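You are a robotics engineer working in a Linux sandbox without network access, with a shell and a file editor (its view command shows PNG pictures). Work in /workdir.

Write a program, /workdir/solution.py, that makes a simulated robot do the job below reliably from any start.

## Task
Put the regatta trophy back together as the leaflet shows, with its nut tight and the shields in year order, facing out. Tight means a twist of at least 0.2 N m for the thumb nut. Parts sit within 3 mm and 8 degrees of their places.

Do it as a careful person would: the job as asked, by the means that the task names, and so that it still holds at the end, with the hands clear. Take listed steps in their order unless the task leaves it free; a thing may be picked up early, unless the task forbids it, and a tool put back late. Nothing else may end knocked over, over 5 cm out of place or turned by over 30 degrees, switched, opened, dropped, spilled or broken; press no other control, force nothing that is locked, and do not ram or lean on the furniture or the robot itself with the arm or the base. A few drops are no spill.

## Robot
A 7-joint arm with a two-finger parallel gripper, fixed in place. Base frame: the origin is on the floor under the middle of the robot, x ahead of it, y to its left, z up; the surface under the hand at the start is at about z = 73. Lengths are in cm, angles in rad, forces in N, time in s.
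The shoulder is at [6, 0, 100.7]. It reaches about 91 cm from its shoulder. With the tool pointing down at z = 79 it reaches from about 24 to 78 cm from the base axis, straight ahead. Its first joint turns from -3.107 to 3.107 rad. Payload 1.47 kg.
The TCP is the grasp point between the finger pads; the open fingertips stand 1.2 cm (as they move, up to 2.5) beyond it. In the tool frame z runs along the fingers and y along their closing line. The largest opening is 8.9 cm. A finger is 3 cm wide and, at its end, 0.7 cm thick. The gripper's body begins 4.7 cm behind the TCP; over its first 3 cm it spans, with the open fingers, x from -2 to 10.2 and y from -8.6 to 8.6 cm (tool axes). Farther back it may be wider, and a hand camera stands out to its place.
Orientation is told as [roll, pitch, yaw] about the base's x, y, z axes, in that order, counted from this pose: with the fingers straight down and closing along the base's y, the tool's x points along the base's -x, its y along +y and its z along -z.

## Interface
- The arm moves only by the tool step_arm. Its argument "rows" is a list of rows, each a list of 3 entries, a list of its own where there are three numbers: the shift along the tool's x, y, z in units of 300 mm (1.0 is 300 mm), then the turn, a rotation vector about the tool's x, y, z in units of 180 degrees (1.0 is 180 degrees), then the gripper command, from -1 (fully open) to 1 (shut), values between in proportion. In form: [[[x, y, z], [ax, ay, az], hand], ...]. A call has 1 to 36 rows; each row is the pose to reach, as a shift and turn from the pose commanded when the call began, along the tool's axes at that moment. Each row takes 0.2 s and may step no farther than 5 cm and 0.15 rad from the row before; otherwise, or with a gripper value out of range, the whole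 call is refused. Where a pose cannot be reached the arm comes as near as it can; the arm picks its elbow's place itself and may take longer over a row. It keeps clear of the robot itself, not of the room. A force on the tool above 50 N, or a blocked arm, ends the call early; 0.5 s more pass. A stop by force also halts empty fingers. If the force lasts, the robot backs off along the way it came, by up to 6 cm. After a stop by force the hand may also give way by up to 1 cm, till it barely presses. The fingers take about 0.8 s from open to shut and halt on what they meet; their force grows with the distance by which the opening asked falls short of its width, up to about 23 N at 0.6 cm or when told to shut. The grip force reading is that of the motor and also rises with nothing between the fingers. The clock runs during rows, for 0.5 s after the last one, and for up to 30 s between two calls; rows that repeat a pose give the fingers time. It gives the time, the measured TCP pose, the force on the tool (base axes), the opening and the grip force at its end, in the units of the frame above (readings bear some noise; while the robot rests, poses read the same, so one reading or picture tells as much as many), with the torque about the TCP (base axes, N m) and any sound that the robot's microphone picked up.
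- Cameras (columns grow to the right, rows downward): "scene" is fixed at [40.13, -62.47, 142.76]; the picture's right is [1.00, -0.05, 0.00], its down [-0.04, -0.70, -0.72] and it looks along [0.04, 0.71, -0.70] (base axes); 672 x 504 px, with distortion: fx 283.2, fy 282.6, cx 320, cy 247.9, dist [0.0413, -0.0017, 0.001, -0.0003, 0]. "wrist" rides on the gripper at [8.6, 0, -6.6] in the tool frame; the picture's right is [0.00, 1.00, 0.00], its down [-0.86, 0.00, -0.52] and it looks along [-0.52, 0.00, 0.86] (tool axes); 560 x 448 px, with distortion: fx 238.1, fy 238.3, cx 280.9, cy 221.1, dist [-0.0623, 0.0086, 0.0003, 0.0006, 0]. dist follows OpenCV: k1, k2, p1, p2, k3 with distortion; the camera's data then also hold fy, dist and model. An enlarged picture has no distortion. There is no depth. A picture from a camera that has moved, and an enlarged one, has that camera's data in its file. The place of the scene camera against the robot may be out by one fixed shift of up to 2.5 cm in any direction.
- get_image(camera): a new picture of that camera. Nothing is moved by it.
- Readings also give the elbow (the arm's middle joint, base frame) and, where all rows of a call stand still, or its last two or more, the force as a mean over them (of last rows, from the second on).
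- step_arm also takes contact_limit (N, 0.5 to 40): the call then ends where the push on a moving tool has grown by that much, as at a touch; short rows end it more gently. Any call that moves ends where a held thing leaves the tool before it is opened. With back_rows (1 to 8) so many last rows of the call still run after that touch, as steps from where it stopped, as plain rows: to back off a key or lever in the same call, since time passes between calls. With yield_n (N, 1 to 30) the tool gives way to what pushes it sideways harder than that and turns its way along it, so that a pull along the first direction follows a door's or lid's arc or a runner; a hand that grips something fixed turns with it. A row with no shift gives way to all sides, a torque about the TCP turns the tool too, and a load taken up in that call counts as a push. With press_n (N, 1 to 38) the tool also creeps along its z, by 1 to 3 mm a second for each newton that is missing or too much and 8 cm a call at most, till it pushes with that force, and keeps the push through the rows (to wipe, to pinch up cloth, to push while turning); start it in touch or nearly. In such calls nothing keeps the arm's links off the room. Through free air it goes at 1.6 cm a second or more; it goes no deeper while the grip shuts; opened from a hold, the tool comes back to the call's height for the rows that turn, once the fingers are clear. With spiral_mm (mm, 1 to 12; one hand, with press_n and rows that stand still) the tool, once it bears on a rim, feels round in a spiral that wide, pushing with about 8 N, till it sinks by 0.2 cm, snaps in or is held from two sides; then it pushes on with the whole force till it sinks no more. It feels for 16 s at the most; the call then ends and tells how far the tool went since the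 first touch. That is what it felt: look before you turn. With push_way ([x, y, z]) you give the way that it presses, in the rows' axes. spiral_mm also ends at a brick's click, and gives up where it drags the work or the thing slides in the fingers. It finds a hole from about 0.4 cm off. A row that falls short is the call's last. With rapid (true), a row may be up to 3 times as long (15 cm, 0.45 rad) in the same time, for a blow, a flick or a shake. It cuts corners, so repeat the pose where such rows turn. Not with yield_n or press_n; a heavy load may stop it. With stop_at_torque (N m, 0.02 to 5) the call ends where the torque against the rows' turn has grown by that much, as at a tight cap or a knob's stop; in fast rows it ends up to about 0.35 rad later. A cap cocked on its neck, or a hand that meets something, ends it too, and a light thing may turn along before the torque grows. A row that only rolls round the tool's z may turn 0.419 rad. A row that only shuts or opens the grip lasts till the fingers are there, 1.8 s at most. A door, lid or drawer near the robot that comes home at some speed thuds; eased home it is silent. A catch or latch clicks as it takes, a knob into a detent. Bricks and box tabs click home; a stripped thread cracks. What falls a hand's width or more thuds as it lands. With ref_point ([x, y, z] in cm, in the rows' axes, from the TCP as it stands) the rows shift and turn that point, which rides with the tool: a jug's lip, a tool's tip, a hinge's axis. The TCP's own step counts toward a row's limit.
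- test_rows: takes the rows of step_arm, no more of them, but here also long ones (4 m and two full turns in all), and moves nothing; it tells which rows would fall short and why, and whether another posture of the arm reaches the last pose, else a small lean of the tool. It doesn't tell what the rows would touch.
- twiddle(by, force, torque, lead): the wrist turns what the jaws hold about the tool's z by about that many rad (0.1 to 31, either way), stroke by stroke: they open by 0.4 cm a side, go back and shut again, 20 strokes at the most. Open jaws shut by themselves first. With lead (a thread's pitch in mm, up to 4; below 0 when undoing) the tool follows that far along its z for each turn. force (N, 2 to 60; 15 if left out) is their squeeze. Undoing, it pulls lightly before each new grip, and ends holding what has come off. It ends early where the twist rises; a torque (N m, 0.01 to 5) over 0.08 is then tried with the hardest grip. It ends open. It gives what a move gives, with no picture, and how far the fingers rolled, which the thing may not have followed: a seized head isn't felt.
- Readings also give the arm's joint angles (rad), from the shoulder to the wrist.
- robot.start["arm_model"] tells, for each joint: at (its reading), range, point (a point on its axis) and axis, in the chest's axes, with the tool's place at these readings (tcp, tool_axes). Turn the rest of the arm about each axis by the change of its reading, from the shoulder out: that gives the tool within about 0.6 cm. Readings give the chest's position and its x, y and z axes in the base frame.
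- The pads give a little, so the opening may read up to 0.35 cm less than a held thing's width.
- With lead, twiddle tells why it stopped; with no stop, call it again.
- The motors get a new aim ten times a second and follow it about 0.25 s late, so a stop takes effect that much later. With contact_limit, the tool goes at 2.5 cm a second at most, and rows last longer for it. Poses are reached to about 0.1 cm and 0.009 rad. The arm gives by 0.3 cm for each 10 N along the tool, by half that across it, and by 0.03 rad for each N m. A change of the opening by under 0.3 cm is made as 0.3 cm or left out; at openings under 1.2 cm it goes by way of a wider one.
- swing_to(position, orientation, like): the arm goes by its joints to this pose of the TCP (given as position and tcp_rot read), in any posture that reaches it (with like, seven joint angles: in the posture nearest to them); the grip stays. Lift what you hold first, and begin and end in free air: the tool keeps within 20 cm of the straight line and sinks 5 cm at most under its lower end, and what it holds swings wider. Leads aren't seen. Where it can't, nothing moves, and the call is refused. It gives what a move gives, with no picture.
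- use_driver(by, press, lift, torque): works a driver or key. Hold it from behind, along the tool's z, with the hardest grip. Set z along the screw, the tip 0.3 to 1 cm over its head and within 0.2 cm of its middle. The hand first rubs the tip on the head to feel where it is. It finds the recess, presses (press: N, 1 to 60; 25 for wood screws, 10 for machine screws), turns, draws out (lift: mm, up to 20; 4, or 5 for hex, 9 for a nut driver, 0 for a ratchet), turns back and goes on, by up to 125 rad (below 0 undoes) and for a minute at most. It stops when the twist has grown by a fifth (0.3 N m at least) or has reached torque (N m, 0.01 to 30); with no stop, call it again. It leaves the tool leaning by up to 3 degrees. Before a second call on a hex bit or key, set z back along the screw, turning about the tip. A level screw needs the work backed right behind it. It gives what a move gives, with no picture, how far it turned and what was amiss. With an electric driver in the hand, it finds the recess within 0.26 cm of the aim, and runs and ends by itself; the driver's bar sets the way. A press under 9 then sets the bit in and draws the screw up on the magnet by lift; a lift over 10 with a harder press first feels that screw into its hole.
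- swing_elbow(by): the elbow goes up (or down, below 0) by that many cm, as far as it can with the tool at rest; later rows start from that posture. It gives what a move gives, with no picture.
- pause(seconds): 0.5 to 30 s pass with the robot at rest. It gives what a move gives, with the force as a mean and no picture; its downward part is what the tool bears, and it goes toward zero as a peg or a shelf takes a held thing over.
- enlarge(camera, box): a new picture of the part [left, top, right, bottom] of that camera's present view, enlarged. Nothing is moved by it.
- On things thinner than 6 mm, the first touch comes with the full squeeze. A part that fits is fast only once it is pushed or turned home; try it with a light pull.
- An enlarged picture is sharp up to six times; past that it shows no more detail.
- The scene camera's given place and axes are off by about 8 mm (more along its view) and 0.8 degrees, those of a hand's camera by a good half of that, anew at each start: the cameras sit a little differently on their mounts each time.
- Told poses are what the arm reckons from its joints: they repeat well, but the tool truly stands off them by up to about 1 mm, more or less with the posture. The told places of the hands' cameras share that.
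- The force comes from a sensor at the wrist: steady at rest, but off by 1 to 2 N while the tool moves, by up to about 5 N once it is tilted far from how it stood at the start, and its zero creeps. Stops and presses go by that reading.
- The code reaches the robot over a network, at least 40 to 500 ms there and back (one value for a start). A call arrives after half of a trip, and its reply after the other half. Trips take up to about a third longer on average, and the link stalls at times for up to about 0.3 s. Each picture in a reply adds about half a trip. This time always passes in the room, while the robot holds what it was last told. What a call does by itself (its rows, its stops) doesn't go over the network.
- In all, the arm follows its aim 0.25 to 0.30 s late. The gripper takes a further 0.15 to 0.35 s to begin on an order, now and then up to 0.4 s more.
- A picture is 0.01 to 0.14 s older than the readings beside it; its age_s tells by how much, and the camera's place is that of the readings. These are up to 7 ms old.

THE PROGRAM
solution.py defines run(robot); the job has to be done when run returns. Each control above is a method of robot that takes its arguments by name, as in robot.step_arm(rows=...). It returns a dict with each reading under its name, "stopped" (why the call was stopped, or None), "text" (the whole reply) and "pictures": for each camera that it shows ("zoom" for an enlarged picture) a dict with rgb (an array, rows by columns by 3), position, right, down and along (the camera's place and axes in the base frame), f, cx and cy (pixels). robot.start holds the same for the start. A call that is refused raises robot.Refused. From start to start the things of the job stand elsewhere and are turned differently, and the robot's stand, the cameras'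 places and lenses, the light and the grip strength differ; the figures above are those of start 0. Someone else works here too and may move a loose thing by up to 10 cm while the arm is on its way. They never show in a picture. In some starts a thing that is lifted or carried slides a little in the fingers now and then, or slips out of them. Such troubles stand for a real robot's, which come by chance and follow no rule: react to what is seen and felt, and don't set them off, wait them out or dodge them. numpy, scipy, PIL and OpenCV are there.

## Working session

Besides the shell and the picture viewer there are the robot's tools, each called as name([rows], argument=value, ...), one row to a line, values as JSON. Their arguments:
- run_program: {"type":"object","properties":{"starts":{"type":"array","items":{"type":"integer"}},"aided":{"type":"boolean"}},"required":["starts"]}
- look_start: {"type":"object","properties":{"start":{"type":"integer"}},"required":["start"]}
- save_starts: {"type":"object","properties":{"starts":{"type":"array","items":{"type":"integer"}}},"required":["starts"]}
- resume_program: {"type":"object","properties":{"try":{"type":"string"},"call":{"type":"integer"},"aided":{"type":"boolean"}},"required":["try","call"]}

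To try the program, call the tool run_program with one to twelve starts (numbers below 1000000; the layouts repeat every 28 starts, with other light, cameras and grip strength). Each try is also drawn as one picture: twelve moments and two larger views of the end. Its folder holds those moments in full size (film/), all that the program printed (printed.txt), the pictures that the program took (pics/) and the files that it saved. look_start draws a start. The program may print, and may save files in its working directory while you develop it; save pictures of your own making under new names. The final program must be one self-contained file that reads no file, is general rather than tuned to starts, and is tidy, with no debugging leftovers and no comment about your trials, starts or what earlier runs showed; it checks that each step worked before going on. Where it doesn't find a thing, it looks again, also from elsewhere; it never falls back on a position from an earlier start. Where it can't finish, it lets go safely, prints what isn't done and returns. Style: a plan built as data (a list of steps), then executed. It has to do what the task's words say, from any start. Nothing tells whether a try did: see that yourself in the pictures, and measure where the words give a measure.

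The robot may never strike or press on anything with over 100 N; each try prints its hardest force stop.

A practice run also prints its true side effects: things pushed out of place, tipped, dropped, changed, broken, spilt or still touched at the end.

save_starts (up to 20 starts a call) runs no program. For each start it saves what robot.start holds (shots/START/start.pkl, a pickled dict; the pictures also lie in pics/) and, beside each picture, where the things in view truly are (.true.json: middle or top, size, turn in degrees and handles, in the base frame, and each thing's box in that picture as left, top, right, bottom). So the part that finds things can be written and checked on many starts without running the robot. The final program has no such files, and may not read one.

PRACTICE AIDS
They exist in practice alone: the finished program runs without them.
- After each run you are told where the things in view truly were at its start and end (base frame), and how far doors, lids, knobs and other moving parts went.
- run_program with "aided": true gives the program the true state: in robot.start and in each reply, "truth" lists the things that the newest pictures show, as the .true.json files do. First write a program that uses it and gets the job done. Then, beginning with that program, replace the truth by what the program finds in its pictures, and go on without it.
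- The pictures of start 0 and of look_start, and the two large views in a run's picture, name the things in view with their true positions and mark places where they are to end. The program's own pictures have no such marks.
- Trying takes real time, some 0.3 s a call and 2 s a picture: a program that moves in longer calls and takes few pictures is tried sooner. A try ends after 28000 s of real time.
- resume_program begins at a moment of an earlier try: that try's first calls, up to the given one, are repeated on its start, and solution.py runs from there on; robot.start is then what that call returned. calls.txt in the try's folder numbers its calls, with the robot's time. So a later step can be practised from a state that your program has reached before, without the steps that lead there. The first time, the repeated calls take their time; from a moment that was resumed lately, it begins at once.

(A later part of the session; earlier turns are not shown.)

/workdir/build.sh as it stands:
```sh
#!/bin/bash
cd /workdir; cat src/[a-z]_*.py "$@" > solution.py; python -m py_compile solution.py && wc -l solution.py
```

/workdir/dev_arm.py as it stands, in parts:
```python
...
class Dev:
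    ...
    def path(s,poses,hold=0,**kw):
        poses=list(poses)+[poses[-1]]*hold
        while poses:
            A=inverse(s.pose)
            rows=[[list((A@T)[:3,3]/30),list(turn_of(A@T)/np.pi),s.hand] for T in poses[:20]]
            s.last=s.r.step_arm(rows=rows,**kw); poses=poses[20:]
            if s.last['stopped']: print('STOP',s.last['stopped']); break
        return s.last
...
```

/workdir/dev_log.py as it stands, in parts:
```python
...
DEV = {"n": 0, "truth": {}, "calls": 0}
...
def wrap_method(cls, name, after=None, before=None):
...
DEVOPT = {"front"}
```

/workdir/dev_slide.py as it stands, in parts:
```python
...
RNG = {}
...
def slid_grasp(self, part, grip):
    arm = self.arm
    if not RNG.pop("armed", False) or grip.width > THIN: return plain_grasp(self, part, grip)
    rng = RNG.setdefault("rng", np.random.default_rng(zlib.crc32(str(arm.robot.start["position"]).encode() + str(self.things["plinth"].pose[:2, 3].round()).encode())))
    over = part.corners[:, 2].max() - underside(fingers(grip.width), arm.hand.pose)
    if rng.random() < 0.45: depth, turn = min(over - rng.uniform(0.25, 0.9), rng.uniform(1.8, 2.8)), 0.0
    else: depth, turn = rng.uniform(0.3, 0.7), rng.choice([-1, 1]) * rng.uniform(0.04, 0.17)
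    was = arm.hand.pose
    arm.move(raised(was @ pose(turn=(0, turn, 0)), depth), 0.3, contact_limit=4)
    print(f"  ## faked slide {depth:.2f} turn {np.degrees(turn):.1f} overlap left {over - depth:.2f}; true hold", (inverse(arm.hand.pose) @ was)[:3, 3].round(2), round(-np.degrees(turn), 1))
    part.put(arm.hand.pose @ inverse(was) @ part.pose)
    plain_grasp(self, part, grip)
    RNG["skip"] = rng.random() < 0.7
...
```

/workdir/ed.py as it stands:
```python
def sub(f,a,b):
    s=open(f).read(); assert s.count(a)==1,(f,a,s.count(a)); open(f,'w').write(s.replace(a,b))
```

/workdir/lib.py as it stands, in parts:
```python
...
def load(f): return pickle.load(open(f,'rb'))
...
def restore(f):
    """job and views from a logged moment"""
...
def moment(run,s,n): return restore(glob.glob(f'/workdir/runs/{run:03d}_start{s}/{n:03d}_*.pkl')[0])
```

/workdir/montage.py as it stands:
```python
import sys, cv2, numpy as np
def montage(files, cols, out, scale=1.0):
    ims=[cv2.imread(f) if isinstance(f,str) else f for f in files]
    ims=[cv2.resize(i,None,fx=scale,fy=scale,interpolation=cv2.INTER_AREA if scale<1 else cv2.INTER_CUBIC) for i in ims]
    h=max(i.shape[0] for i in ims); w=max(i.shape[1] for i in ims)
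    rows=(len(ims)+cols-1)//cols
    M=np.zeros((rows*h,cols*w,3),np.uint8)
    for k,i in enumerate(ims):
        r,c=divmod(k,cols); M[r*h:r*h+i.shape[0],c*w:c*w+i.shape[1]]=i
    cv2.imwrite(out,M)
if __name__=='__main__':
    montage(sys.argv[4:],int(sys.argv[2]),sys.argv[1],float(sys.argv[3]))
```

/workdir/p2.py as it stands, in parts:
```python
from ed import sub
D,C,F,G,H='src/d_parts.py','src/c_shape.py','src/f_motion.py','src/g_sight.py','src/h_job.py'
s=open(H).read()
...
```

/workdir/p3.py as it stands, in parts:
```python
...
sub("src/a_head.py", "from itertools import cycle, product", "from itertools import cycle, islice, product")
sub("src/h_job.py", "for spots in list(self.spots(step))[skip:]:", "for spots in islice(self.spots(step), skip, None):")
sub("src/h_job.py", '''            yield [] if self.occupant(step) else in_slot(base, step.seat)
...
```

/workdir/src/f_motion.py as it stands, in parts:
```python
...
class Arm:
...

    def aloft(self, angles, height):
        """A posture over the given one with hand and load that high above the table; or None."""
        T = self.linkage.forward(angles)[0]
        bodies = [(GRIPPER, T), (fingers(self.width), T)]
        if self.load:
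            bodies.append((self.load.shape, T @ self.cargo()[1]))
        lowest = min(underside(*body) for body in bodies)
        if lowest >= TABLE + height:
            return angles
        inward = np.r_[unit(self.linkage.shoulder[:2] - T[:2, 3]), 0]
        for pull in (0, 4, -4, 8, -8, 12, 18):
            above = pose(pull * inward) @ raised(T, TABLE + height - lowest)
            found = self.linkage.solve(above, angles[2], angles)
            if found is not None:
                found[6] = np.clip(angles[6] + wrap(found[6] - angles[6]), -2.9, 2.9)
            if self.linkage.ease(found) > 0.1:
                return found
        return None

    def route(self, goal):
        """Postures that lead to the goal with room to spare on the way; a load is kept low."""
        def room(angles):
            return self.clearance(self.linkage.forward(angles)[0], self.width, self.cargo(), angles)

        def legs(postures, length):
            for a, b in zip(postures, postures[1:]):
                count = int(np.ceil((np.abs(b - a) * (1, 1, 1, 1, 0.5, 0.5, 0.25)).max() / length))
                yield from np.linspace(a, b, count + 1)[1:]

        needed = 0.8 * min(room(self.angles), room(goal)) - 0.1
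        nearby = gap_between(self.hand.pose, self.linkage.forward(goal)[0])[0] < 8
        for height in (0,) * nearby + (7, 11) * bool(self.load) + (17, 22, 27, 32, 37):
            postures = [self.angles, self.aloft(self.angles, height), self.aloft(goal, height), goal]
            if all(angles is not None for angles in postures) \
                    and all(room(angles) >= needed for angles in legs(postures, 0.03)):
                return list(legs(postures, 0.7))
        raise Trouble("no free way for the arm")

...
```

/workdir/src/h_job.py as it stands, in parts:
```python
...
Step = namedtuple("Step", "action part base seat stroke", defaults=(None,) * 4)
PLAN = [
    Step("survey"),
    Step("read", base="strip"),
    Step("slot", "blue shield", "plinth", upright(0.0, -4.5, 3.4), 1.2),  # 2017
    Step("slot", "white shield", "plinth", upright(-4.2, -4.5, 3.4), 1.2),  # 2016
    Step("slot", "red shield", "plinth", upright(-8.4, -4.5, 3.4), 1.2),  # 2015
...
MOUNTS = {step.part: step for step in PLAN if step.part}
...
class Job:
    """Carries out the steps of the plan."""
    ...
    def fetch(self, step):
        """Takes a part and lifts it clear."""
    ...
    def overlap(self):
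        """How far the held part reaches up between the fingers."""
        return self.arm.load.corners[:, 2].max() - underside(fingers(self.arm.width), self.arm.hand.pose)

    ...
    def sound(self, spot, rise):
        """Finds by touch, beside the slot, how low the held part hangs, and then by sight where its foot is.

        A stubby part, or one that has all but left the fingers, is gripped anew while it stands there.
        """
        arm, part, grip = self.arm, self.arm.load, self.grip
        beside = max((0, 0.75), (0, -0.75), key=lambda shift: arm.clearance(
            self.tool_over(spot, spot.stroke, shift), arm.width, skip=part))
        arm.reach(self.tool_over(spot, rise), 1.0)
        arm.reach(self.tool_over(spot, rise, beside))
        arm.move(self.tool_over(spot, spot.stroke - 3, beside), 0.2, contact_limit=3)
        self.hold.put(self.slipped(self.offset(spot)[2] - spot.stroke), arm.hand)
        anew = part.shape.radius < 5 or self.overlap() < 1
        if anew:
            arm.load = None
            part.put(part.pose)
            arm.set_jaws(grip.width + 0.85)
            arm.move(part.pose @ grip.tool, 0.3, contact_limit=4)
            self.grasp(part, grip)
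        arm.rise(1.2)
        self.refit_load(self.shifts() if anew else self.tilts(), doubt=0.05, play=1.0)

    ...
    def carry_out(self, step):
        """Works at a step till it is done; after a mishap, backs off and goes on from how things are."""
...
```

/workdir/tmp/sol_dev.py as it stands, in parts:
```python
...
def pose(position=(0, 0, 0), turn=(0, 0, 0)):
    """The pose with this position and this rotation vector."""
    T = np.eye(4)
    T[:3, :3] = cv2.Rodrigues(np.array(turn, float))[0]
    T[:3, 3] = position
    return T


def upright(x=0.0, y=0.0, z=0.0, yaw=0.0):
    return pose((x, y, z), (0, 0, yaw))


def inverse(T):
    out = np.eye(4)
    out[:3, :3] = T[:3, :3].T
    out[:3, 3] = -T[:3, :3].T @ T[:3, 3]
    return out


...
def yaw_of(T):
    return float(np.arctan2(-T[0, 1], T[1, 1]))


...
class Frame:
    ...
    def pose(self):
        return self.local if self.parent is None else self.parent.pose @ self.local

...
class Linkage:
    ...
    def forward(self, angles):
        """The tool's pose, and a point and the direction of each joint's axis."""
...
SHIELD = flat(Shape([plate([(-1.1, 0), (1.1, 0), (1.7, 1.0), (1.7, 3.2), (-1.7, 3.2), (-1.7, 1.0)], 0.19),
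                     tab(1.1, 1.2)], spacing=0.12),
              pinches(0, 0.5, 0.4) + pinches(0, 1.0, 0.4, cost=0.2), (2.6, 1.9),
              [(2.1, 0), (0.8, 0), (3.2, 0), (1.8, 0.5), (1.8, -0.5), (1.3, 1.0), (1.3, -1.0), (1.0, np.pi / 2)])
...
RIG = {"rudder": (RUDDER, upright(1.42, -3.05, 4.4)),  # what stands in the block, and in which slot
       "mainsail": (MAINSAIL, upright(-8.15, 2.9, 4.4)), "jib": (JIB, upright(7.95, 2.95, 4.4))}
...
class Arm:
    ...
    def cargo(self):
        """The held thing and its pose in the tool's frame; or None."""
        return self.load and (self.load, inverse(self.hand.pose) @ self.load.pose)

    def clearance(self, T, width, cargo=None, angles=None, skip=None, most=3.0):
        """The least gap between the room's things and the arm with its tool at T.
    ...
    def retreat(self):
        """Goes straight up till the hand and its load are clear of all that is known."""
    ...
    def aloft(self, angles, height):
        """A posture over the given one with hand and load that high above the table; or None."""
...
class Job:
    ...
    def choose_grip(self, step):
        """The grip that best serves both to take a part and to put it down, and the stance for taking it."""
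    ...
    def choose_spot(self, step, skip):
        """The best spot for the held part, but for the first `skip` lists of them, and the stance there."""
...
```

View /workdir/tmp/m.png

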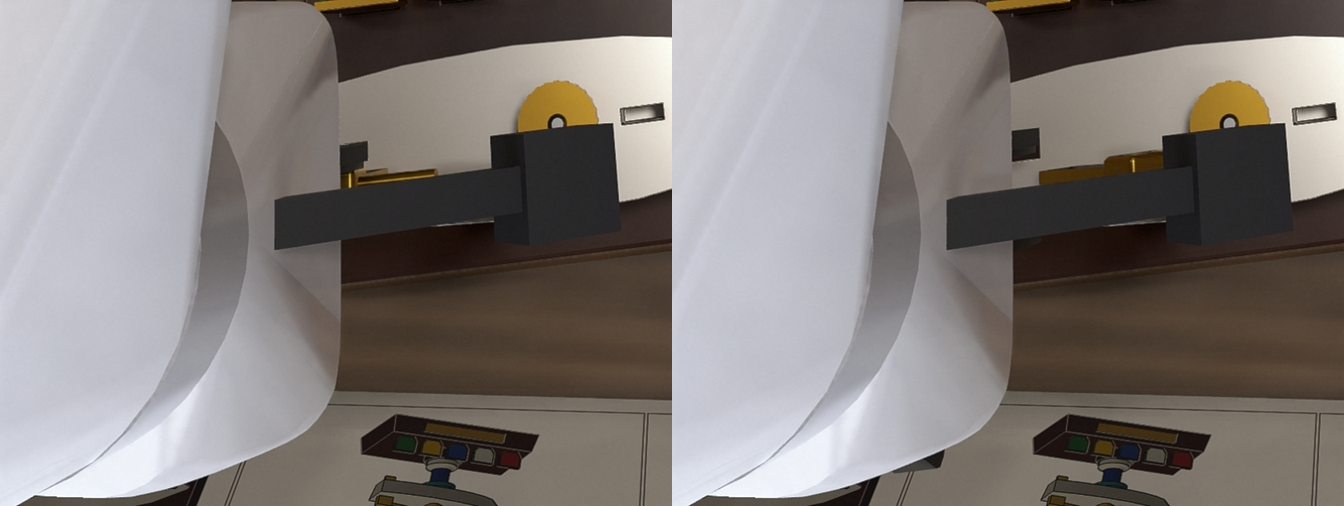

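```bash
cd /workdir && for f in runs/02[0-4]_start*/printed.txt; do for p in mainsail jib; do awk -v F=$f -v P=$p '$0 ~ "^"P" c"{f=1} /^jib c/&&P=="mainsail"{f=0} f && /faked|sounded|trying|spiral|MOVED|inserted/{s=s "|" substr($0,1,58)} END{if (s ~ /sounded|faked/) print substr(F,6,11), P, s}' $f; done; done | sed 's/step_arm c [0-9]* \[[^|]*/S/g; s/  */ /g; s/## faked slide//; s/inserted[^|]*/ins/g' | cut -c1-200; cat dev_drop.py | head -40
```

```text
020_start11 mainsail |  0.36 turn 5.4 overlap left 6.15; true hol| S| ins|the mainsail does not go in; trying again| sounded [-0.12 -0.01 0.28]| ins
020_start11 jib |  2.61 turn 0.0 overlap left 3.60; true hol| sounded [0.1 0.01 2.53]| ins
020_start18 mainsail |  0.32 turn 3.3 overlap left 6.16; true hol| S| ins|the mainsail does not go in; trying again| sounded [ 0.09 -0. 0.18]| ins
020_start18 jib |  2.33 turn 0.0 overlap left 3.95; true hol|the jib has slipped out of the fingers; trying again| ins
020_start20 mainsail |  2.36 turn 0.0 overlap left 4.23; true hol| sounded [ 0.3 -0.02 2.23]| ins
020_start20 jib |  2.09 turn 0.0 overlap left 4.22; true hol| sounded [-0.55 0.02 1.94]| ins
020_start4/ mainsail |  0.64 turn -8.4 overlap left 5.92; true ho| sounded [ 0.5 -0.01 1.78]| S| ins|the mainsail does not go in; trying again| sounded [ 0.22 -0.01 0.65]| S| ins|the mainsail does not
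020_start4/ jib |  0.67 turn -4.9 overlap left 5.71; true ho| sounded [ 0.09 -0. 0.56]| ins
021_start0/ mainsail |  2.05 turn 0.0 overlap left 4.43; true hol| sounded [ 0.1 -0.03 2. ]| ins
021_start0/ jib |  0.37 turn 7.6 overlap left 6.02; true hol|the jib has slipped out of the fingers; trying again| ins|the jib does not go in; trying again| sounded [ 0.13 -0. 0.29]| ins| MOVED jib sa
021_start17 mainsail |  2.37 turn 0.0 overlap left 4.15; true hol| sounded [ 0.01 -0.01 2.28]| ins
021_start17 jib |  0.37 turn -3.0 overlap left 5.86; true ho| S| ins|the jib does not go in; trying again| sounded [0.02 0. 0.19]| ins
021_start23 mainsail |  0.45 turn 4.7 overlap left 6.05; true hol| sounded [-0.08 0.01 0.36]| ins
021_start23 jib |  2.42 turn 0.0 overlap left 3.86; true hol| sounded [-0.01 -0. 2.35]| ins
021_start24 mainsail |  2.42 turn 0.0 overlap left 4.08; true hol| sounded [-0.06 -0.02 2.32]| S| ins
021_start24 jib |  2.63 turn 0.0 overlap left 3.67; true hol| sounded [-0.03 0.02 2.58]| ins
021_start27 mainsail |  0.38 turn 9.2 overlap left 6.17; true hol| sounded [-0.1 -0.01 0.22]| ins
021_start27 jib |  2.21 turn 0.0 overlap left 4.08; true hol| sounded [-0.52 -0. 2.07]| ins


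# ---- stress: parts are dropped on the way
import zlib
DROP = dict(parts=list(ENAMELS), upto=8, done=set())
plain_deliver, plain_carry = Job.deliver, Job.carry_out
def dropping_deliver(job, skip):
    arm, part = job.arm, job.arm.load
    if part.name not in DROP["parts"] or part.name in DROP["done"]: return plain_deliver(job, skip)
    DROP["done"].add(part.name); step = MOUNTS[part.name]
    rng = DROP.setdefault("rng", np.random.default_rng(zlib.crc32(str(job.things["plinth"].pose[:2, 3].round()).encode()) + DROP.get("seed", 0)))
    goal = (job.things[step.base].pose @ step.seat)[:3, 3]
    for k in range(80):
        p = part.middle + (goal - part.middle) * rng.uniform(0.2, 0.9) + rng.normal(0, 2.0, 3)
        gap = min(job.things[n].shape.distance(apply(inverse(job.things[n].pose), [(*p[:2], TABLE + 0.5)]), 9) for n in ("plinth", "strip", "block", "hull"))
        if k < 40 and not -1 < gap < 2.0 + 0.2 * part.shape.radius: continue
        T = upright(*p[:2], 0, rng.uniform(-1.5, 1.5)) @ pose(-part.middle * (1, 1, 0)) @ arm.hand.pose
        if job.eye.go(raised(T, TABLE + rng.uniform(7, 10) - part.corners[:, 2].min())): break
    else: return plain_deliver(job, skip)
    job.hints[part] += mishaps(Spot(job.things[step.base], step.seat, step.stroke))
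    arm.load = None; part.put(part.pose); arm.set_jaws(opening(arm.load_width))
    print("  ## dropped", part.name, part.middle.round(1))
    raise Missing(part, "has slipped out of the fingers")
def going_on(job, step):
    if PLAN.index(step) >= DROP["upto"] or step.action == "proofread" and DROP.get("failed"): return
    try: plain_carry(job, step)
    except Defeat as defeat:
        print("  ## GAVE UP", defeat); job.let_go(); job.lost.clear(); DROP["failed"] = True
        if step.part: job.things[step.part].put(upright(0, -80, TABLE))
Job.deliver, Job.carry_out = dropping_deliver, going_on
```

```bash
cd /workdir && python - <<'EOF'
from ed import sub
sub("src/h_job.py", "        anew = part.shape.radius < 5 or self.overlap() < 1\n", "        anew = part.kind is SHIELD\n")
sub("src/h_job.py", "A stubby part, or one that has all but left the fingers, is gripped anew while it stands there.", "A shield, which alone is stubby enough to stand by itself, is gripped anew while it stands there.")
EOF
cat > dev_rudder.py <<'EOF'


# ---- stress: the rudder goes out of its block and into it again, with a slide each time
def clean_run(robot):
    job = Job(robot)
    job.carry_out(PLAN[0])
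    step = MOUNTS["rudder"] = Step("slot", "rudder", "block", RIG["rudder"][1], 4.0)
    for trial in range(7):
        print("## trial", trial)
        RNG.get("did", set()).clear()
        try:
            try: job.fetch(step)
            except Trouble as trouble:
                print("fetch:", trouble); job.lost += [job.things["rudder"]] * isinstance(trouble, Missing); job.arm.retreat()
            job.carry_out(step)
        except Defeat as defeat:
            print("Stopping", defeat); break
DEVOPT.clear()
def on_sound(job, out, *a):
    part = job.arm.load
    t = [x for x in DEV["last_truth"] or [] if x["name"] == "rudder"]
    if part and t: print("   tilt believed", np.degrees(np.arcsin(part.pose[2, 0])).round(1), "true", t[0]["tilt"], "off", (inverse(upright(yaw=yaw_of(part.pose))) @ pose(np.array(t[0]["centre"]) - part.middle))[:3, 3].round(2))
wrap_method(Job, "sound", on_sound)
EOF
sed -i 's/if rng.random() < 0.45: depth/if rng.random() < 0.45 and part.kind is not RUDDER: depth/' dev_slide.py
./build.sh dev_log.py dev_slide.py dev_rudder.py
```

```text
2036 solution.py
```

run_program(starts=[1,6,12,17], aided=true)

```text
start 1: the program ran to its end; ended at 688 s after 356 calls; force stops 0; side effects: none; picture: runs/027_start1/film.png
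truly, at the start (base frame, cm): trophy plinth middle [47.5, 42.7, 80.2], turned 148.0 degrees; round tier middle [16.7, 68.0, 73.9], turned 62.0 degrees; bell foot middle [33.1, 34.8, 73.8], turned -81.0 degrees; column middle [20.6, 61.7, 74.3], turned -116.0 degrees; sea disc middle [31.0, 60.9, 73.6], turned -163.0 degrees; boat hull middle [18.9, 45.3, 74.3], turned -61.0 degrees; mainsail middle [70.3, 30.8, 83.0], turned -43.0 degrees; jib sail middle [78.4, 23.2, 81.3], turned -43.0 degrees; rudder middle [69.4, 23.4, 76.2], turned -43.0 degrees; year shield middle [51.5, 15.2, 76.0], turned -34.0 degrees; year shield middle [37.7, 24.7, 76.0], turned -34.0 degrees; year shield middle [56.1, 12.0, 76.0], turned -34.0 degrees; year shield middle [46.9, 18.3, 76.0], turned -34.0 degrees; year shield middle [42.3, 21.5, 76.0], turned -34.0 degrees; thumb nut middle [28.9, 27.2, 73.7], turned -10.0 degrees; shield strip middle [46.9, 18.3, 74.0], turned -34.0 degrees
truly, at the end (base frame, cm): trophy plinth middle [40.8, 46.8, 80.2], turned 148.0 degrees; round tier middle [16.7, 68.0, 73.9], turned 62.0 degrees; bell foot middle [33.1, 34.8, 73.8], turned -81.0 degrees; column middle [20.6, 61.7, 74.3], turned -116.0 degrees; sea disc middle [31.0, 60.9, 73.6], turned -163.0 degrees; boat hull middle [18.9, 45.3, 74.3], turned -61.0 degrees; mainsail middle [70.4, 30.9, 83.0], turned -42.0 degrees; jib sail middle [78.6, 23.5, 81.3], turned -42.0 degrees; rudder middle [69.7, 23.6, 76.2], turned -42.0 degrees; year shield middle [51.5, 15.2, 76.0], turned -34.0 degrees; year shield middle [37.7, 24.7, 76.0], turned -34.0 degrees; year shield middle [56.1, 12.0, 76.0], turned -34.0 degrees; year shield middle [46.9, 18.3, 76.0], turned -34.0 degrees; year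 shield middle [42.3, 21.5, 76.0], turned -34.0 degrees; thumb nut middle [28.9, 27.2, 73.7], turned -10.0 degrees; sail block middle [71.5, 25.9, 75.2], turned -42.0 degrees

start 6: the program ran to its end; ended at 474 s after 291 calls; force stops 0; side effects: none; picture: runs/027_start6/film.png
truly, at the start (base frame, cm): trophy plinth middle [41.9, 42.4, 80.2], turned -61.0 degrees; round tier middle [18.2, 74.7, 73.9], turned 38.0 degrees; bell foot middle [27.1, 69.9, 73.8], turned -139.0 degrees; column middle [8.4, 63.9, 74.3], turned -175.0 degrees; sea disc middle [20.7, 63.0, 73.6], turned -17.0 degrees; boat hull middle [5.6, 54.5, 74.3], turned -58.0 degrees; mainsail middle [59.0, 29.2, 83.0], turned -35.0 degrees; jib sail middle [68.1, 22.8, 81.3], turned -35.0 degrees; rudder middle [59.2, 21.7, 76.2], turned -35.0 degrees; year shield middle [33.8, 22.0, 76.0], turned -62.0 degrees; year shield middle [26.0, 36.8, 76.0], turned -62.0 degrees; year shield middle [36.4, 17.0, 76.0], turned -62.0 degrees; year shield middle [31.2, 26.9, 76.0], turned -62.0 degrees; year shield middle [28.6, 31.9, 76.0], turned -62.0 degrees; thumb nut middle [16.1, 39.7, 73.7], turned 114.0 degrees; shield strip middle [31.2, 26.9, 74.0], turned -62.0 degrees
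truly, at the end (base frame, cm): trophy plinth middle [41.9, 42.4, 80.2], turned -61.0 degrees; round tier middle [18.2, 74.7, 73.9], turned 38.0 degrees; bell foot middle [27.1, 69.9, 73.8], turned -139.0 degrees; column middle [8.4, 63.9, 74.3], turned -175.0 degrees; sea disc middle [20.7, 63.0, 73.6], turned -17.0 degrees; boat hull middle [5.6, 54.5, 74.3], turned -58.0 degrees; mainsail middle [59.4, 29.3, 83.0], turned -36.0 degrees; jib sail middle [68.4, 22.9, 81.3], turned -35.0 degrees; rudder middle [59.5, 22.0, 76.2], turned -35.0 degrees; year shield middle [33.8, 22.0, 76.0], turned -62.0 degrees; year shield middle [26.0, 36.8, 76.0], turned -62.0 degrees; year shield middle [36.4, 17.0, 76.0], turned -62.0 degrees; year shield middle [31.2, 26.9, 76.0], turned -62.0 degrees; year shield middle [28.6, 31.9, 76.0], turned -62.0 degrees; thumb nut middle [16.1, 39.7, 73.7], turned 114.0 degrees; sail block middle [61.1, 24.5, 75.2], turned -36.0 degrees

start 12: the program ran to its end; ended at 525 s after 279 calls; force stops 0; side effects: none; picture: runs/027_start12/film.png
truly, at the start (base frame, cm): trophy plinth middle [36.9, 43.3, 80.2], turned -68.0 degrees; round tier middle [-4.7, 63.0, 73.9], turned -50.0 degrees; bell foot middle [25.6, 59.1, 73.8], turned -143.0 degrees; column middle [2.3, 47.8, 74.3], turned 14.0 degrees; sea disc middle [12.2, 58.6, 73.6], turned 34.0 degrees; boat hull middle [14.7, 40.7, 74.3], turned -54.0 degrees; mainsail middle [51.0, 26.8, 83.0], turned -38.0 degrees; jib sail middle [59.8, 20.0, 81.3], turned -38.0 degrees; rudder middle [50.8, 19.4, 76.2], turned -38.0 degrees; year shield middle [39.1, 15.3, 76.0], turned -42.0 degrees; year shield middle [26.6, 26.5, 76.0], turned -42.0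 degrees; year shield middle [43.3, 11.6, 76.0], turned -42.0 degrees; year shield middle [35.0, 19.1, 76.0], turned -42.0 degrees; year shield middle [30.8, 22.8, 76.0], turned -42.0 degrees; thumb nut middle [10.5, 78.5, 73.7], turned -119.0 degrees; sail block middle [52.5, 21.9, 75.2], turned -38.0 degrees
truly, at the end (base frame, cm): trophy plinth middle [36.9, 43.3, 80.2], turned -68.0 degrees; round tier middle [-4.7, 63.0, 73.9], turned -50.0 degrees; bell foot middle [25.6, 59.1, 73.8], turned -143.0 degrees; column middle [2.3, 47.8, 74.3], turned 14.0 degrees; sea disc middle [12.2, 58.6, 73.6], turned 34.0 degrees; boat hull middle [14.7, 40.7, 74.3], turned -54.0 degrees; mainsail middle [51.4, 26.7, 83.0], turned -36.0 degrees; jib sail middle [60.3, 20.1, 81.3], turned -36.0 degrees; rudder middle [51.4, 19.3, 76.2], turned -36.0 degrees; year shield middle [39.1, 15.3, 76.0], turned -42.0 degrees; year shield middle [26.6, 26.5, 76.0], turned -42.0 degrees; year shield middle [43.3, 11.6, 76.0], turned -42.0 degrees; year shield middle [35.0, 19.1, 76.0], turned -42.0 degrees; year shield middle [30.8, 22.8, 76.0], turned -42.0 degrees; thumb nut middle [10.5, 78.5, 73.7], turned -119.0 degrees; sail block middle [52.9, 21.9, 75.2], turned -36.0 degrees

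start 17: the program ran to its end; ended at 489 s after 302 calls; force stops 0; side effects: none; picture: runs/027_start17/film.png
truly, at the start (base frame, cm): trophy plinth middle [50.7, 44.8, 80.2], turned -46.0 degrees; round tier middle [33.1, 61.6, 73.9], turned 43.0 degrees; bell foot middle [34.8, 39.0, 73.8], turned -175.0 degrees; column middle [29.7, 32.2, 74.3], turned 134.0 degrees; sea disc middle [11.7, 62.5, 73.6], turned 9.0 degrees; boat hull middle [20.5, 46.4, 74.3], turned -58.0 degrees; mainsail middle [64.9, 30.2, 83.0], turned -27.0 degrees; jib sail middle [74.8, 25.2, 81.3], turned -27.0 degrees; rudder middle [66.0, 22.9, 76.2], turned -27.0 degrees; year shield middle [51.0, 17.0, 76.0], turned -59.0 degrees; year shield middle [42.5, 31.4, 76.0], turned -59.0 degrees; year shield middle [53.8, 12.2, 76.0], turned -59.0 degrees; year shield middle [48.2, 21.8, 76.0], turned -59.0 degrees; year shield middle [45.3, 26.6, 76.0], turned -59.0 degrees; thumb nut middle [21.2, 73.3, 73.7], turned -169.0 degrees
truly, at the end (base frame, cm): trophy plinth middle [50.7, 44.8, 80.2], turned -46.0 degrees; round tier middle [33.1, 61.6, 73.9], turned 43.0 degrees; bell foot middle [34.8, 39.0, 73.8], turned -175.0 degrees; column middle [29.7, 32.2, 74.3], turned 134.0 degrees; sea disc middle [11.7, 62.5, 73.6], turned 9.0 degrees; boat hull middle [20.5, 46.4, 74.3], turned -58.0 degrees; mainsail middle [64.7, 30.2, 83.0], turned -27.0 degrees; jib sail middle [74.5, 25.1, 81.3], turned -27.0 degrees; rudder middle [65.8, 22.9, 76.2], turned -27.0 degrees; year shield middle [51.0, 17.0, 76.0], turned -59.0 degrees; year shield middle [42.5, 31.4, 76.0], turned -59.0 degrees; year shield middle [53.8, 12.2, 76.0], turned -59.0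 degrees; year shield middle [48.2, 21.8, 76.0], turned -59.0 degrees; year shield middle [45.3, 26.6, 76.0], turned -59.0 degrees; thumb nut middle [21.2, 73.3, 73.7], turned -169.0 degrees; sail block middle [67.0, 25.6, 75.2], turned -27.0 degrees
```

```bash
cd /workdir; cat > sum3.sh <<'EOF'
#!/bin/bash
for d in runs/$1_start*; do echo "== ${d#runs/}"; grep -h "##\|tilt believed\|trying\|Stop\|Traceback\|spiral\|inserted\|fetch:" $d/printed.txt | sed 's/step_arm c [0-9]* .*spiral stopped.*sank.*/S+/; s/step_arm c [0-9]* .*spiral.*/S-/; s/overlap left.*//; s/## faked slide//; s/; trying again//; s/inserted \(\[[^]]*\]\).*/ins\1/; s/tilt believed/T/' | cut -c1-70 | tr '\n' '|' | sed 's/  */ /g; s/## trial/\n/g'; echo; done
EOF
chmod +x sum3.sh; ./sum3.sh 027 | cut -c1-420
```

```text
== 027_start1
the pictures of the plinth do not agree|
 0| 0.62 turn 7.8 | T 0.0 true 1 off [0.2 0.05 0.06]| ins[ 0.01 -0.03 0.01]|
 1| 0.38 turn -6.6 | T 2.1 true 2 off [0.34 0.08 0.03]| S+| ins[-0.26 0.13 -0.06]|
 2| 0.70 turn 4.8 |fetch: the rudder is not between the fingers|
 3| 0.32 turn -3.2 | T -0.1 true 1 off [0.32 0.09 0.08]| S+| ins[-0.26 0. 0.01]|
 4| 0.51 turn 3.6 | T 0.6 true 4 off [0.41 0.04 0.09]| S-| ins[0.01 0.39 3.64]|the rudder does not go in| T 3.5 true 5 off [0.24 0. 0.06]| ins[ 0.04 -0.06 0.02]|
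 5| 0.60 turn 9.1 | T -0.2 true 0 off [0.24 0.02 0.04]| ins[0.02 0.01 0.02]|
 6| 0.65 turn -2.7 | T -0.2 true 0 off [0.32 0.09 0.05]| S-| ins[-0.11 0.22 -0.17]|
== 027_start12

 0| 0.57 turn -9.1 | T 2.8 true 2 off [ 0.18 -0.1 0.1 ]| S-| ins[-0.1 0.33 -0.1 ]|
 1| 0.68 turn 7.0 | T -0.2 true 2 off [ 0.13 -0.07 0.02]| ins[-0. 0. -0.03]|
 2| 0.36 turn -4.9 | T 0.4 true 1 off [ 0.15 -0.02 0.02]| S+| ins[-0.24 0.04 -0.03]|
 3| 0.65 turn -3.1 | T 0.0 true 1 off [ 0.18 -0.11 0.1 ]| ins[ 0.06 -0.01 -0.01]|
 4| 0.44 turn -4.4 | T 0.2 true 0 off [ 0.25 -0.09 0.09]| S+| ins[-0.11 0.12 -0.03]|
 5| 0.52 turn 5.2 | T -0.5 true 1 off [ 0.17 -0.08 0.12]| ins[-0.03 -0. 0.05]|
 6| 0.40 turn 9.2 | T -1.5 true 2 off [0.12 0. 0.04]| ins[ 0. -0.01 -0.07]|
== 027_start17

 0| 0.58 turn 6.7 | T -0.3 true 2 off [0.28 0.04 0.04]| S+| S+| S+| ins[-0.22 0.06 -0.07]|
 1| 0.32 turn 7.6 | T 0.4 true 1 off [0.25 0.02 0.13]| ins[0.07 0.04 0.08]|
 2| 0.49 turn 2.7 | T 3.8 true 4 off [ 0.19 -0. 0.09]| ins[ 0.04 0.01 -0.03]|
 3| 0.54 turn 7.0 | T -2.1 true 3 off [0.23 0. 0.12]| ins[-0. -0.01 0.01]|
 4| 0.65 turn -2.6 | T 4.4 true 4 off [0.27 0.04 0.05]| ins[-0.01 -0.02 0.01]|
 5| 0.35 turn 6.9 | T -0.8 true 2 off [0.32 0.04 0.09]| S-| ins[0.03 0.28 3.78]|the rudder does not go in| T -0.1 true 4 off [0.31 0.03 0.01]| S+| S+| ins[-0.5 -0.08 -0.09]|
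 6| 0.53 turn -8.5 | T 0.0 true 0 off [0.27 0.02 0.09]| S+| ins[-0.31 0.09 -0.04]|
== 027_start6

 0| 0.30 turn 9.5 | T -1.6 true 2 off [ 0.26 -0.07 0.08]| S-| ins[-0.08 0.27 -0.21]|
 1| 0.41 turn -8.4 | T 3.2 true 3 off [ 0.32 -0.04 0.03]| ins[ 0.08 -0.04 -0.01]|
 2| 0.65 turn 3.2 | T 3.5 true 4 off [ 0.17 -0.05 0.03]| ins[-0.01 0.02 -0.01]|
 3| 0.69 turn 7.1 | T 1.0 true 1 off [ 0.17 -0.06 0.1 ]| S-| ins[-0.12 0.29 -0.15]|
 4| 0.50 turn 3.0 | T 4.5 true 5 off [ 0.25 -0.04 0.02]| ins[ 0.04 -0. 0.04]|
 5| 0.34 turn 8.0 | T 0.1 true 0 off [ 0.2 -0.1 0.12]| S-| ins[-0.1 -0. -0.16]|
 6| 0.65 turn -8.3 | T 0.0 true 2 off [ 0.34 -0.03 0.02]| S+| ins[-0.42 -0. -0.06]|
```

```bash
cd /workdir && cat > t51.py <<'EOF'
from lib import *
import sys
for d in sys.argv[2:]:
    rows=[]
    for f in sorted(glob.glob(f'/workdir/runs/{d}/*_{sys.argv[1]}.pkl'))[:9]:
        p=load(f); job,views=restore(f); name=[n for n in job.things if n.startswith(sys.argv[1])][0]; part=job.things[name]
        t=[x for x in views[-1].truth if name in x['name']]
        if t: rows.append(f"{os.path.basename(f)[4:8]} {(inverse(upright(yaw=yaw_of(part.pose)))@pose(np.array(t[0]['centre'])-part.middle))[:3,3].round(2)} {t[0]['tilt']}")
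    print(d,' | '.join(rows).replace('  ',' '))
EOF
python t51.py rudder 024_start20{2,3,4,5,6,7,8} 027_start{1,6,12,17} | cut -c1-260
```

```text
024_start202 conf [0.23 0.02 0.01] 0 | conf [ 0.2  0.  -0.04] 0 | held [0.26 0.02 0.03] 0 | held [0.17 0.04 0.05] 1 | conf [0.09 0.1 0.02] 0
024_start203 conf [-0.01 -0.13 -0.01] 0 | conf [ 0.11 -0.13 -0.04] 0 | held [ 0.17 -0.07 0.05] 0 | held [ 0.23 -0.03 0.04] 1 | conf [-0.01 0.02 -0.12] 0
024_start204 conf [-0.16 -0.04 -0.04] 0 | conf [-0.08 -0.14 -0.01] 0 | held [-0.06 -0.1  0.09] 1 | held [ 0.03 -0.15 0.1 ] 1 | held [ 0.12 -0.12 0.08] 1 | conf [-0.02 -0.06 -0.1 ] 0
024_start205 conf [-0.22 -0.14 -0.01] 0 | conf [-0.23 -0.17 -0.03] 0 | held [-0.27 -0.13 0.04] 0 | held [-0.22 -0.13 0.04] 1 | conf [ 0.04 -0.11 -0.2 ] 0
024_start206 conf [ 0.08 0.06 -0. ] 0 | conf [0.1 0.01 0.02] 0 | held [0.2 0.05 0.06] 0 | held [ 0.12 -0.04 0.08] 0 | conf [-0.05 -0.08 -0.13] 0
024_start207 conf [-0.09 -0.01 0.02] 0 | conf [-0.05 0.01 -0.06] 0 | held [0.09 0.04 0.03] 1 | held [0.03 0.1 0.02] 1 | conf [-0.01 0.15 0.1 ] 0
024_start208 conf [ 0.03 -0.04 0.02] 0 | conf [ 0.  -0.04 -0.05] 0 | held [ 0.15 -0.01 0.06] 0 | held [ 0.23 0.04 -0.03] 1 | conf [ 0.08 0.02 -0. ] 0
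027_start1 conf [0.18 0.05 0.02] 0 | conf [ 0.23 0.03 -0.01] 0 | held [ 0.23 0.07 -0.06] 8 | held [0.2 0.05 0.06] 1 | conf [0.19 0.04 0.16] 0 | conf [ 0.16 0.03 -0. ] 0 | conf [0.25 0.  0. ] 0 | held [0.49 0.07 0.24] 7 | held [0.34 0.08 0.03] 2
027_start6 conf [ 0.21 -0.07 -0.01] 0 | conf [ 0.28 -0.04 0.02] 0 | held [ 0.06 -0.05 0.01] 9 | held [ 0.26 -0.07 0.08] 2 | conf [ 0.07 -0.02 0.08] 0 | conf [ 0.14 -0.04 -0.01] 0 | conf [ 0.18 -0.03 -0. ] 0 | held [ 0.43 -0.02 0.22] 8 | held [ 0.32 -0.04 0.03]
027_start12 conf [-0.08 0.07 0.01] 0 | conf [ 0.06 -0.05 0.01] 0 | held [0.34 0.01 0.19] 9 | held [ 0.18 -0.1  0.1 ] 2 | conf [ 0.29 -0.  0.31] 0 | conf [ 0.05 -0.03 -0.13] 0 | conf [ 0.05 -0.05 -0.02] 0 | conf [ 0.11 -0.08 -0.01] 0 | held [ 0.09 -0.02 -0.1 ] 
027_start17 conf [ 0.03 0.  -0.01] 0 | conf [0.09 0.04 0. ] 0 | held [ 0.25 0.1 -0.02] 7 | held [0.28 0.04 0.04] 2 | conf [-0.01 0.2  0.03] 0 | conf [0.04 0.1 0.03] 0 | conf [ 0.19 0.03 -0.02] 0 | held [0.29 0.05 0.1 ] 8 | held [0.25 0.02 0.13] 1
```

```bash
cd /workdir; for s in 204 206; do grep -B5 -A3 "no free way" runs/024_start$s/printed.txt | cut -c1-170; echo ==; done; grep -B12 -A12 "does not go in" runs/024_start201/printed.txt | cut -c1-190
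```

```text
  grip w 2.6 lean 15 cost 0.27 rise 4.5 [ 0.9  0.8  0.   1.3  0.1  0.7 -0.3]
  066_conf_column c 300 [0.87]  true-off [-0.2 -0.1 -0.2]
  067_conf_column c 303 [0.87]  true-off [-0.1 -0.1 -0.2]
  068_held_column c 306 [0.9] [ 0.03 -0.01 -0.04] [-0.1  0.3 -0.1] w2.6 true-off [-0.2 -0.1 -0.2]
  spot plinth [0.  0.7 6.8] 1.0 short 0.0 lean 15 cost 0.29 rise 10.5 [ 0.5  0.5  0.   1.5 -0.3  1.1  1.3]
no free way for the arm; trying again
column c 307 t 517.2 cpu 83
  spot plinth [0.  0.7 6.8] 1.0 short 0.0 lean 15 cost 0.28 rise 10.5 [ 0.4  0.4  0.   1.7 -0.2  0.9  0.9]
no free way for the arm; trying again
column c 308 t 519.0 cpu 84
  spot plinth [0.  0.7 6.8] 1.0 short 0.0 lean 15 cost 0.29 rise 10.5 [ 0.3  0.5  0.   1.5  0.3  1.1 -1.5]
  069_conf_plinth c 312 [0.83]  true-off [-0.2 -0.1 -0.1]
==
   inserted [ 0.01 -0.06  0.18] [-0.2, -0.3, -0.2]
  063_conf_bell c 292 [0.91, 0.91] [-0.02 -0.02  0.33] [ 0.1  0.1 -0.5] true-off [ 0.1  0.  -0.4]
  064_conf_bell c 302 [0.87, 0.85] [-0.05 -0.03  0.16] [ 0.1  0.3 -0.4] true-off [ 0.1 -0.  -0.2]
column c 302 t 495.0 cpu 84
  grip w 2.6 lean 15 cost 0.29 rise 4.5 [ 0.   1.   0.   1.   0.3  1.  -1.3]
no free way for the arm; trying again
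column c 304 t 504.5 cpu 90
  grip w 2.6 lean 15 cost 0.29 rise 4.5 [ 0.2  1.   0.   0.9 -0.3  1.1  1.5]
  065_conf_column c 312 [0.85]  true-off [ 0.1 -0.  -0.1]
==
blue shield c 70 t 138.2 cpu 40
  grip w 0.4 lean 35 cost 0.65 rise 4.5 [ 0.3  0.3  0.   2.2 -1.   0.8  2.1]
   centre [ 8.59  0.01 -6.79] bias [ 0.16 -0.09  0.04]
  014_conf_blue c 78 [0.84, 0.85] [-0.   -0.02  0.01] [ 0.  -0.   0.1] true-off [-0.1 -0.1 -0.1]
  015_conf_blue c 81 [0.94, 0.84] [-0.02  0.01  0.  ] [ 0.4 -0.   0. ] true-off [-0.1 -0.1 -0. ]
  016_held_blue c 84 [0.8] [-0.05 -0.05  0.01] [ 0.1 -0.2  1.2] w0.4 true-off [-0.1 -0.2 -2. ]
  spot plinth [ 0.  -4.5  3.4] 1.0 short 0.0 lean 35 cost 0.79 rise 6.0 [ 1.1  0.5  0.   1.7 -0.6  1.2  2.1]
  017_conf_plinth c 90 [0.75]  true-off [-0.1 -0.  -0.1]
  018_held_blue c 93 [0.8] [-0.03 -0.06 -0.02] [ 0.3 -0.1  1. ] w0.4 true-off [-0.  -0.2 -2. ]
  019_conf_plinth c 94 [0.76]  true-off [-0.  -0.  -0.1]
    step_arm c 96 [39.95, 45.58, 81.66] [-0.5, 0.0, 0.1] w 0.4  stopped in row 9: the force on the tool changed by as much as was aske 
   inserted [0.01 0.13 1.92] [-0.5, 0.0, 0.1]
the blue shield does not go in; trying again
blue shield c 97 t 175.3 cpu 45
  spot plinth [ 0.  -4.5  3.4] 1.0 short 0.0 lean 35 cost 0.79 rise 7.5 [ 1.1  0.5  0.   1.7 -0.6  1.2  2.1]
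  020_conf_plinth c 100 [0.78]  true-off [-0.1 -0.1 -0.1]
  021_held_blue c 103 [0.84] [0. 0. 0.] [0. 0. 0.] w0.4 home [-1.06 -0.09  1.54] [0.2 0.4 1.3] true-off [-0.1 -0.2 -0.1]
  022_conf_plinth c 104 [0.8]  true-off [-0.  -0.  -0.1]
    step_arm c 107 [39.39, 44.89, 82.86] [-0.4, -0.1, -0.1] w 0.4  stopped in row 34: the force on the tool changed by as much as was ask 
  023_held_blue c 112 [0.84] [-0.04 -0.05 -0.06] [-0.   0.1  1.4] w0.4 true-off [-0.1 -0.2  0. ]
   sounded [-0.02 -0.05  0.02]
   inserted [-0.01  0.05  0.  ] [1.2, 1.6, 1.7]
  024_conf_blue c 118 [0.86, 0.75] [-0.04 -0.06  0.06] [-0.5  1.1  0.5] true-off [-0.  -0.1 -0.1]
white shield c 118 t 212.7 cpu 46
  grip w 0.4 lean 0 cost 0.03 rise 4.5 [ 0.6  0.2  0.   2.3  0.   0.7 -1.5]
```

```bash
cd /workdir && cat > t52.py <<'EOF'
from lib import *
def show(job,goal):
    arm=job.arm
    room=lambda a: arm.clearance(arm.linkage.forward(a)[0], arm.width, arm.cargo(), a)
    print('start',room(arm.angles),'goal',room(goal), arm.angles, goal)
    for h in (7,11,17,22,27,32,37):
        P=[arm.angles,arm.aloft(arm.angles,h),arm.aloft(goal,h),goal]
        if any(p is None for p in P): print(h,[p is None for p in P]); continue
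        out=[]
        for a,b in zip(P,P[1:]):
            rs=[(room(q),i) for i,q in enumerate(np.linspace(a,b,30))]; r,i=min(rs); q=np.linspace(a,b,30)[i]
            keep=arm.things[:],arm.bounds[:]; who=None
            for t in keep[0]+keep[1][1:]:
                arm.things[:]=[x for x in keep[0] if x is not t]; arm.bounds[:]=[x for x in keep[1] if x is not t]
                if room(q)>r+0.01: who=t.name
            arm.things[:],arm.bounds[:]=keep
            out.append((round(r,2),i,who))
        print(h,out)
job,_=moment(24,204,68); spot,st=job.choose_spot(MOUNTS['column'],0); show(job,st.angles)
job,_=moment(24,206,64); job.arm.width=3.6; g,st=job.choose_grip(MOUNTS['column']); show(job,st.angles)
EOF
python t52.py
```

```text
start 1.8587167902410933 goal 2.7860931468645873 [ 0.92   0.822  0.01   1.36   0.089  0.707 -0.314] [ 0.451  0.456  0.     1.542 -0.275  1.056  1.303]
7 [(1.15, 29, 'furniture'), (1.1, 1, 'furniture'), (2.79, 0, 'plinth')]
11 [(1.09, 11, 'furniture'), (1.88, 2, 'furniture'), (2.79, 0, 'plinth')]
17 [(0.98, 6, 'furniture'), (2.63, 26, 'plinth'), (2.79, 0, 'plinth')]
22 [(0.91, 5, 'furniture'), (3.0, 0, None), (2.79, 29, 'plinth')]
27 [(0.7, 4, 'furniture'), (3.0, 0, None), (2.79, 29, 'plinth')]
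32 [(1.05, 3, 'furniture'), (3.0, 0, None), (2.79, 29, 'plinth')]
37 [(0.77, 3, 'furniture'), (3.0, 0, None), (2.79, 29, 'plinth')]
start 3.0 goal 1.6585096511165442 [-0.501  0.384  0.026  1.588  0.094  1.18  -1.695] [ 0.021  0.981  0.     1.039  0.279  1.032 -1.293]
7 [(3.0, 0, None), (-0.02, 21, 'leaflet'), (1.56, 0, 'furniture')]
11 [(3.0, 0, None), (0.85, 29, 'furniture'), (0.81, 10, 'furniture')]
17 [(3.0, 0, None), (0.85, 29, 'furniture'), (0.52, 14, 'furniture')]
22 [(3.0, 0, None), (3.0, 0, None), (-0.1, 15, 'furniture')]
27 [(3.0, 0, None), (3.0, 0, None), (0.95, 25, 'furniture')]
32 [(3.0, 0, None), (3.0, 0, None), (0.34, 22, 'furniture')]
37 [(3.0, 0, None), (3.0, 0, None), (0.85, 26, 'furniture')]
```

```bash
cd /workdir && python - <<'EOF'
from ed import sub
sub("src/f_motion.py", '''    def aloft(self, angles, height):
        """A posture over the given one with hand and load that high above the table; or None."""''', '''    def aloft(self, angles, height, nearer):
        """A posture with hand and load that high, over the given one or about that much nearer the robot; or None."""''')
sub("src/f_motion.py", "above = pose(pull * inward) @", "above = pose((nearer + pull) * inward) @")
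sub("src/f_motion.py", '''        for height in (0,) * nearby + (7, 11) * bool(self.load) + (17, 22, 27, 32, 37):
            postures = [self.angles, self.aloft(self.angles, height), self.aloft(goal, height), goal]''',
'''        heights = (0,) * nearby + (7, 11) * bool(self.load) + (17, 22, 27, 32, 37)
        for nearer, height in product((0, 3, 7), heights):
            postures = [self.angles, self.aloft(self.angles, height, nearer), self.aloft(goal, height, nearer), goal]''')
EOF
cat > t52.py <<'EOF'
from lib import *
job,_=moment(24,204,68); spot,st=job.choose_spot(MOUNTS['column'],0); print(np.array(job.arm.route(st.angles)))
job,_=moment(24,206,64); job.arm.width=3.6; g,st=job.choose_grip(MOUNTS['column']); print(np.array(job.arm.route(st.angles)))
EOF
python t52.py; grep -n "aloft" t*.py dev*.py | head
```

```text
[[ 0.919  0.68   0.01   1.536  0.094  0.674 -0.319]
 [ 0.451  0.456  0.     1.542 -0.275  1.056  1.303]]
[[ 0.013  0.732  0.     1.149  0.261  1.169 -1.259]
 [ 0.021  0.981  0.     1.039  0.279  1.032 -1.293]]
```

```bash
cd /workdir && ./build.sh dev_log.py dev_drop.py
```

```text
2019 solution.py
```

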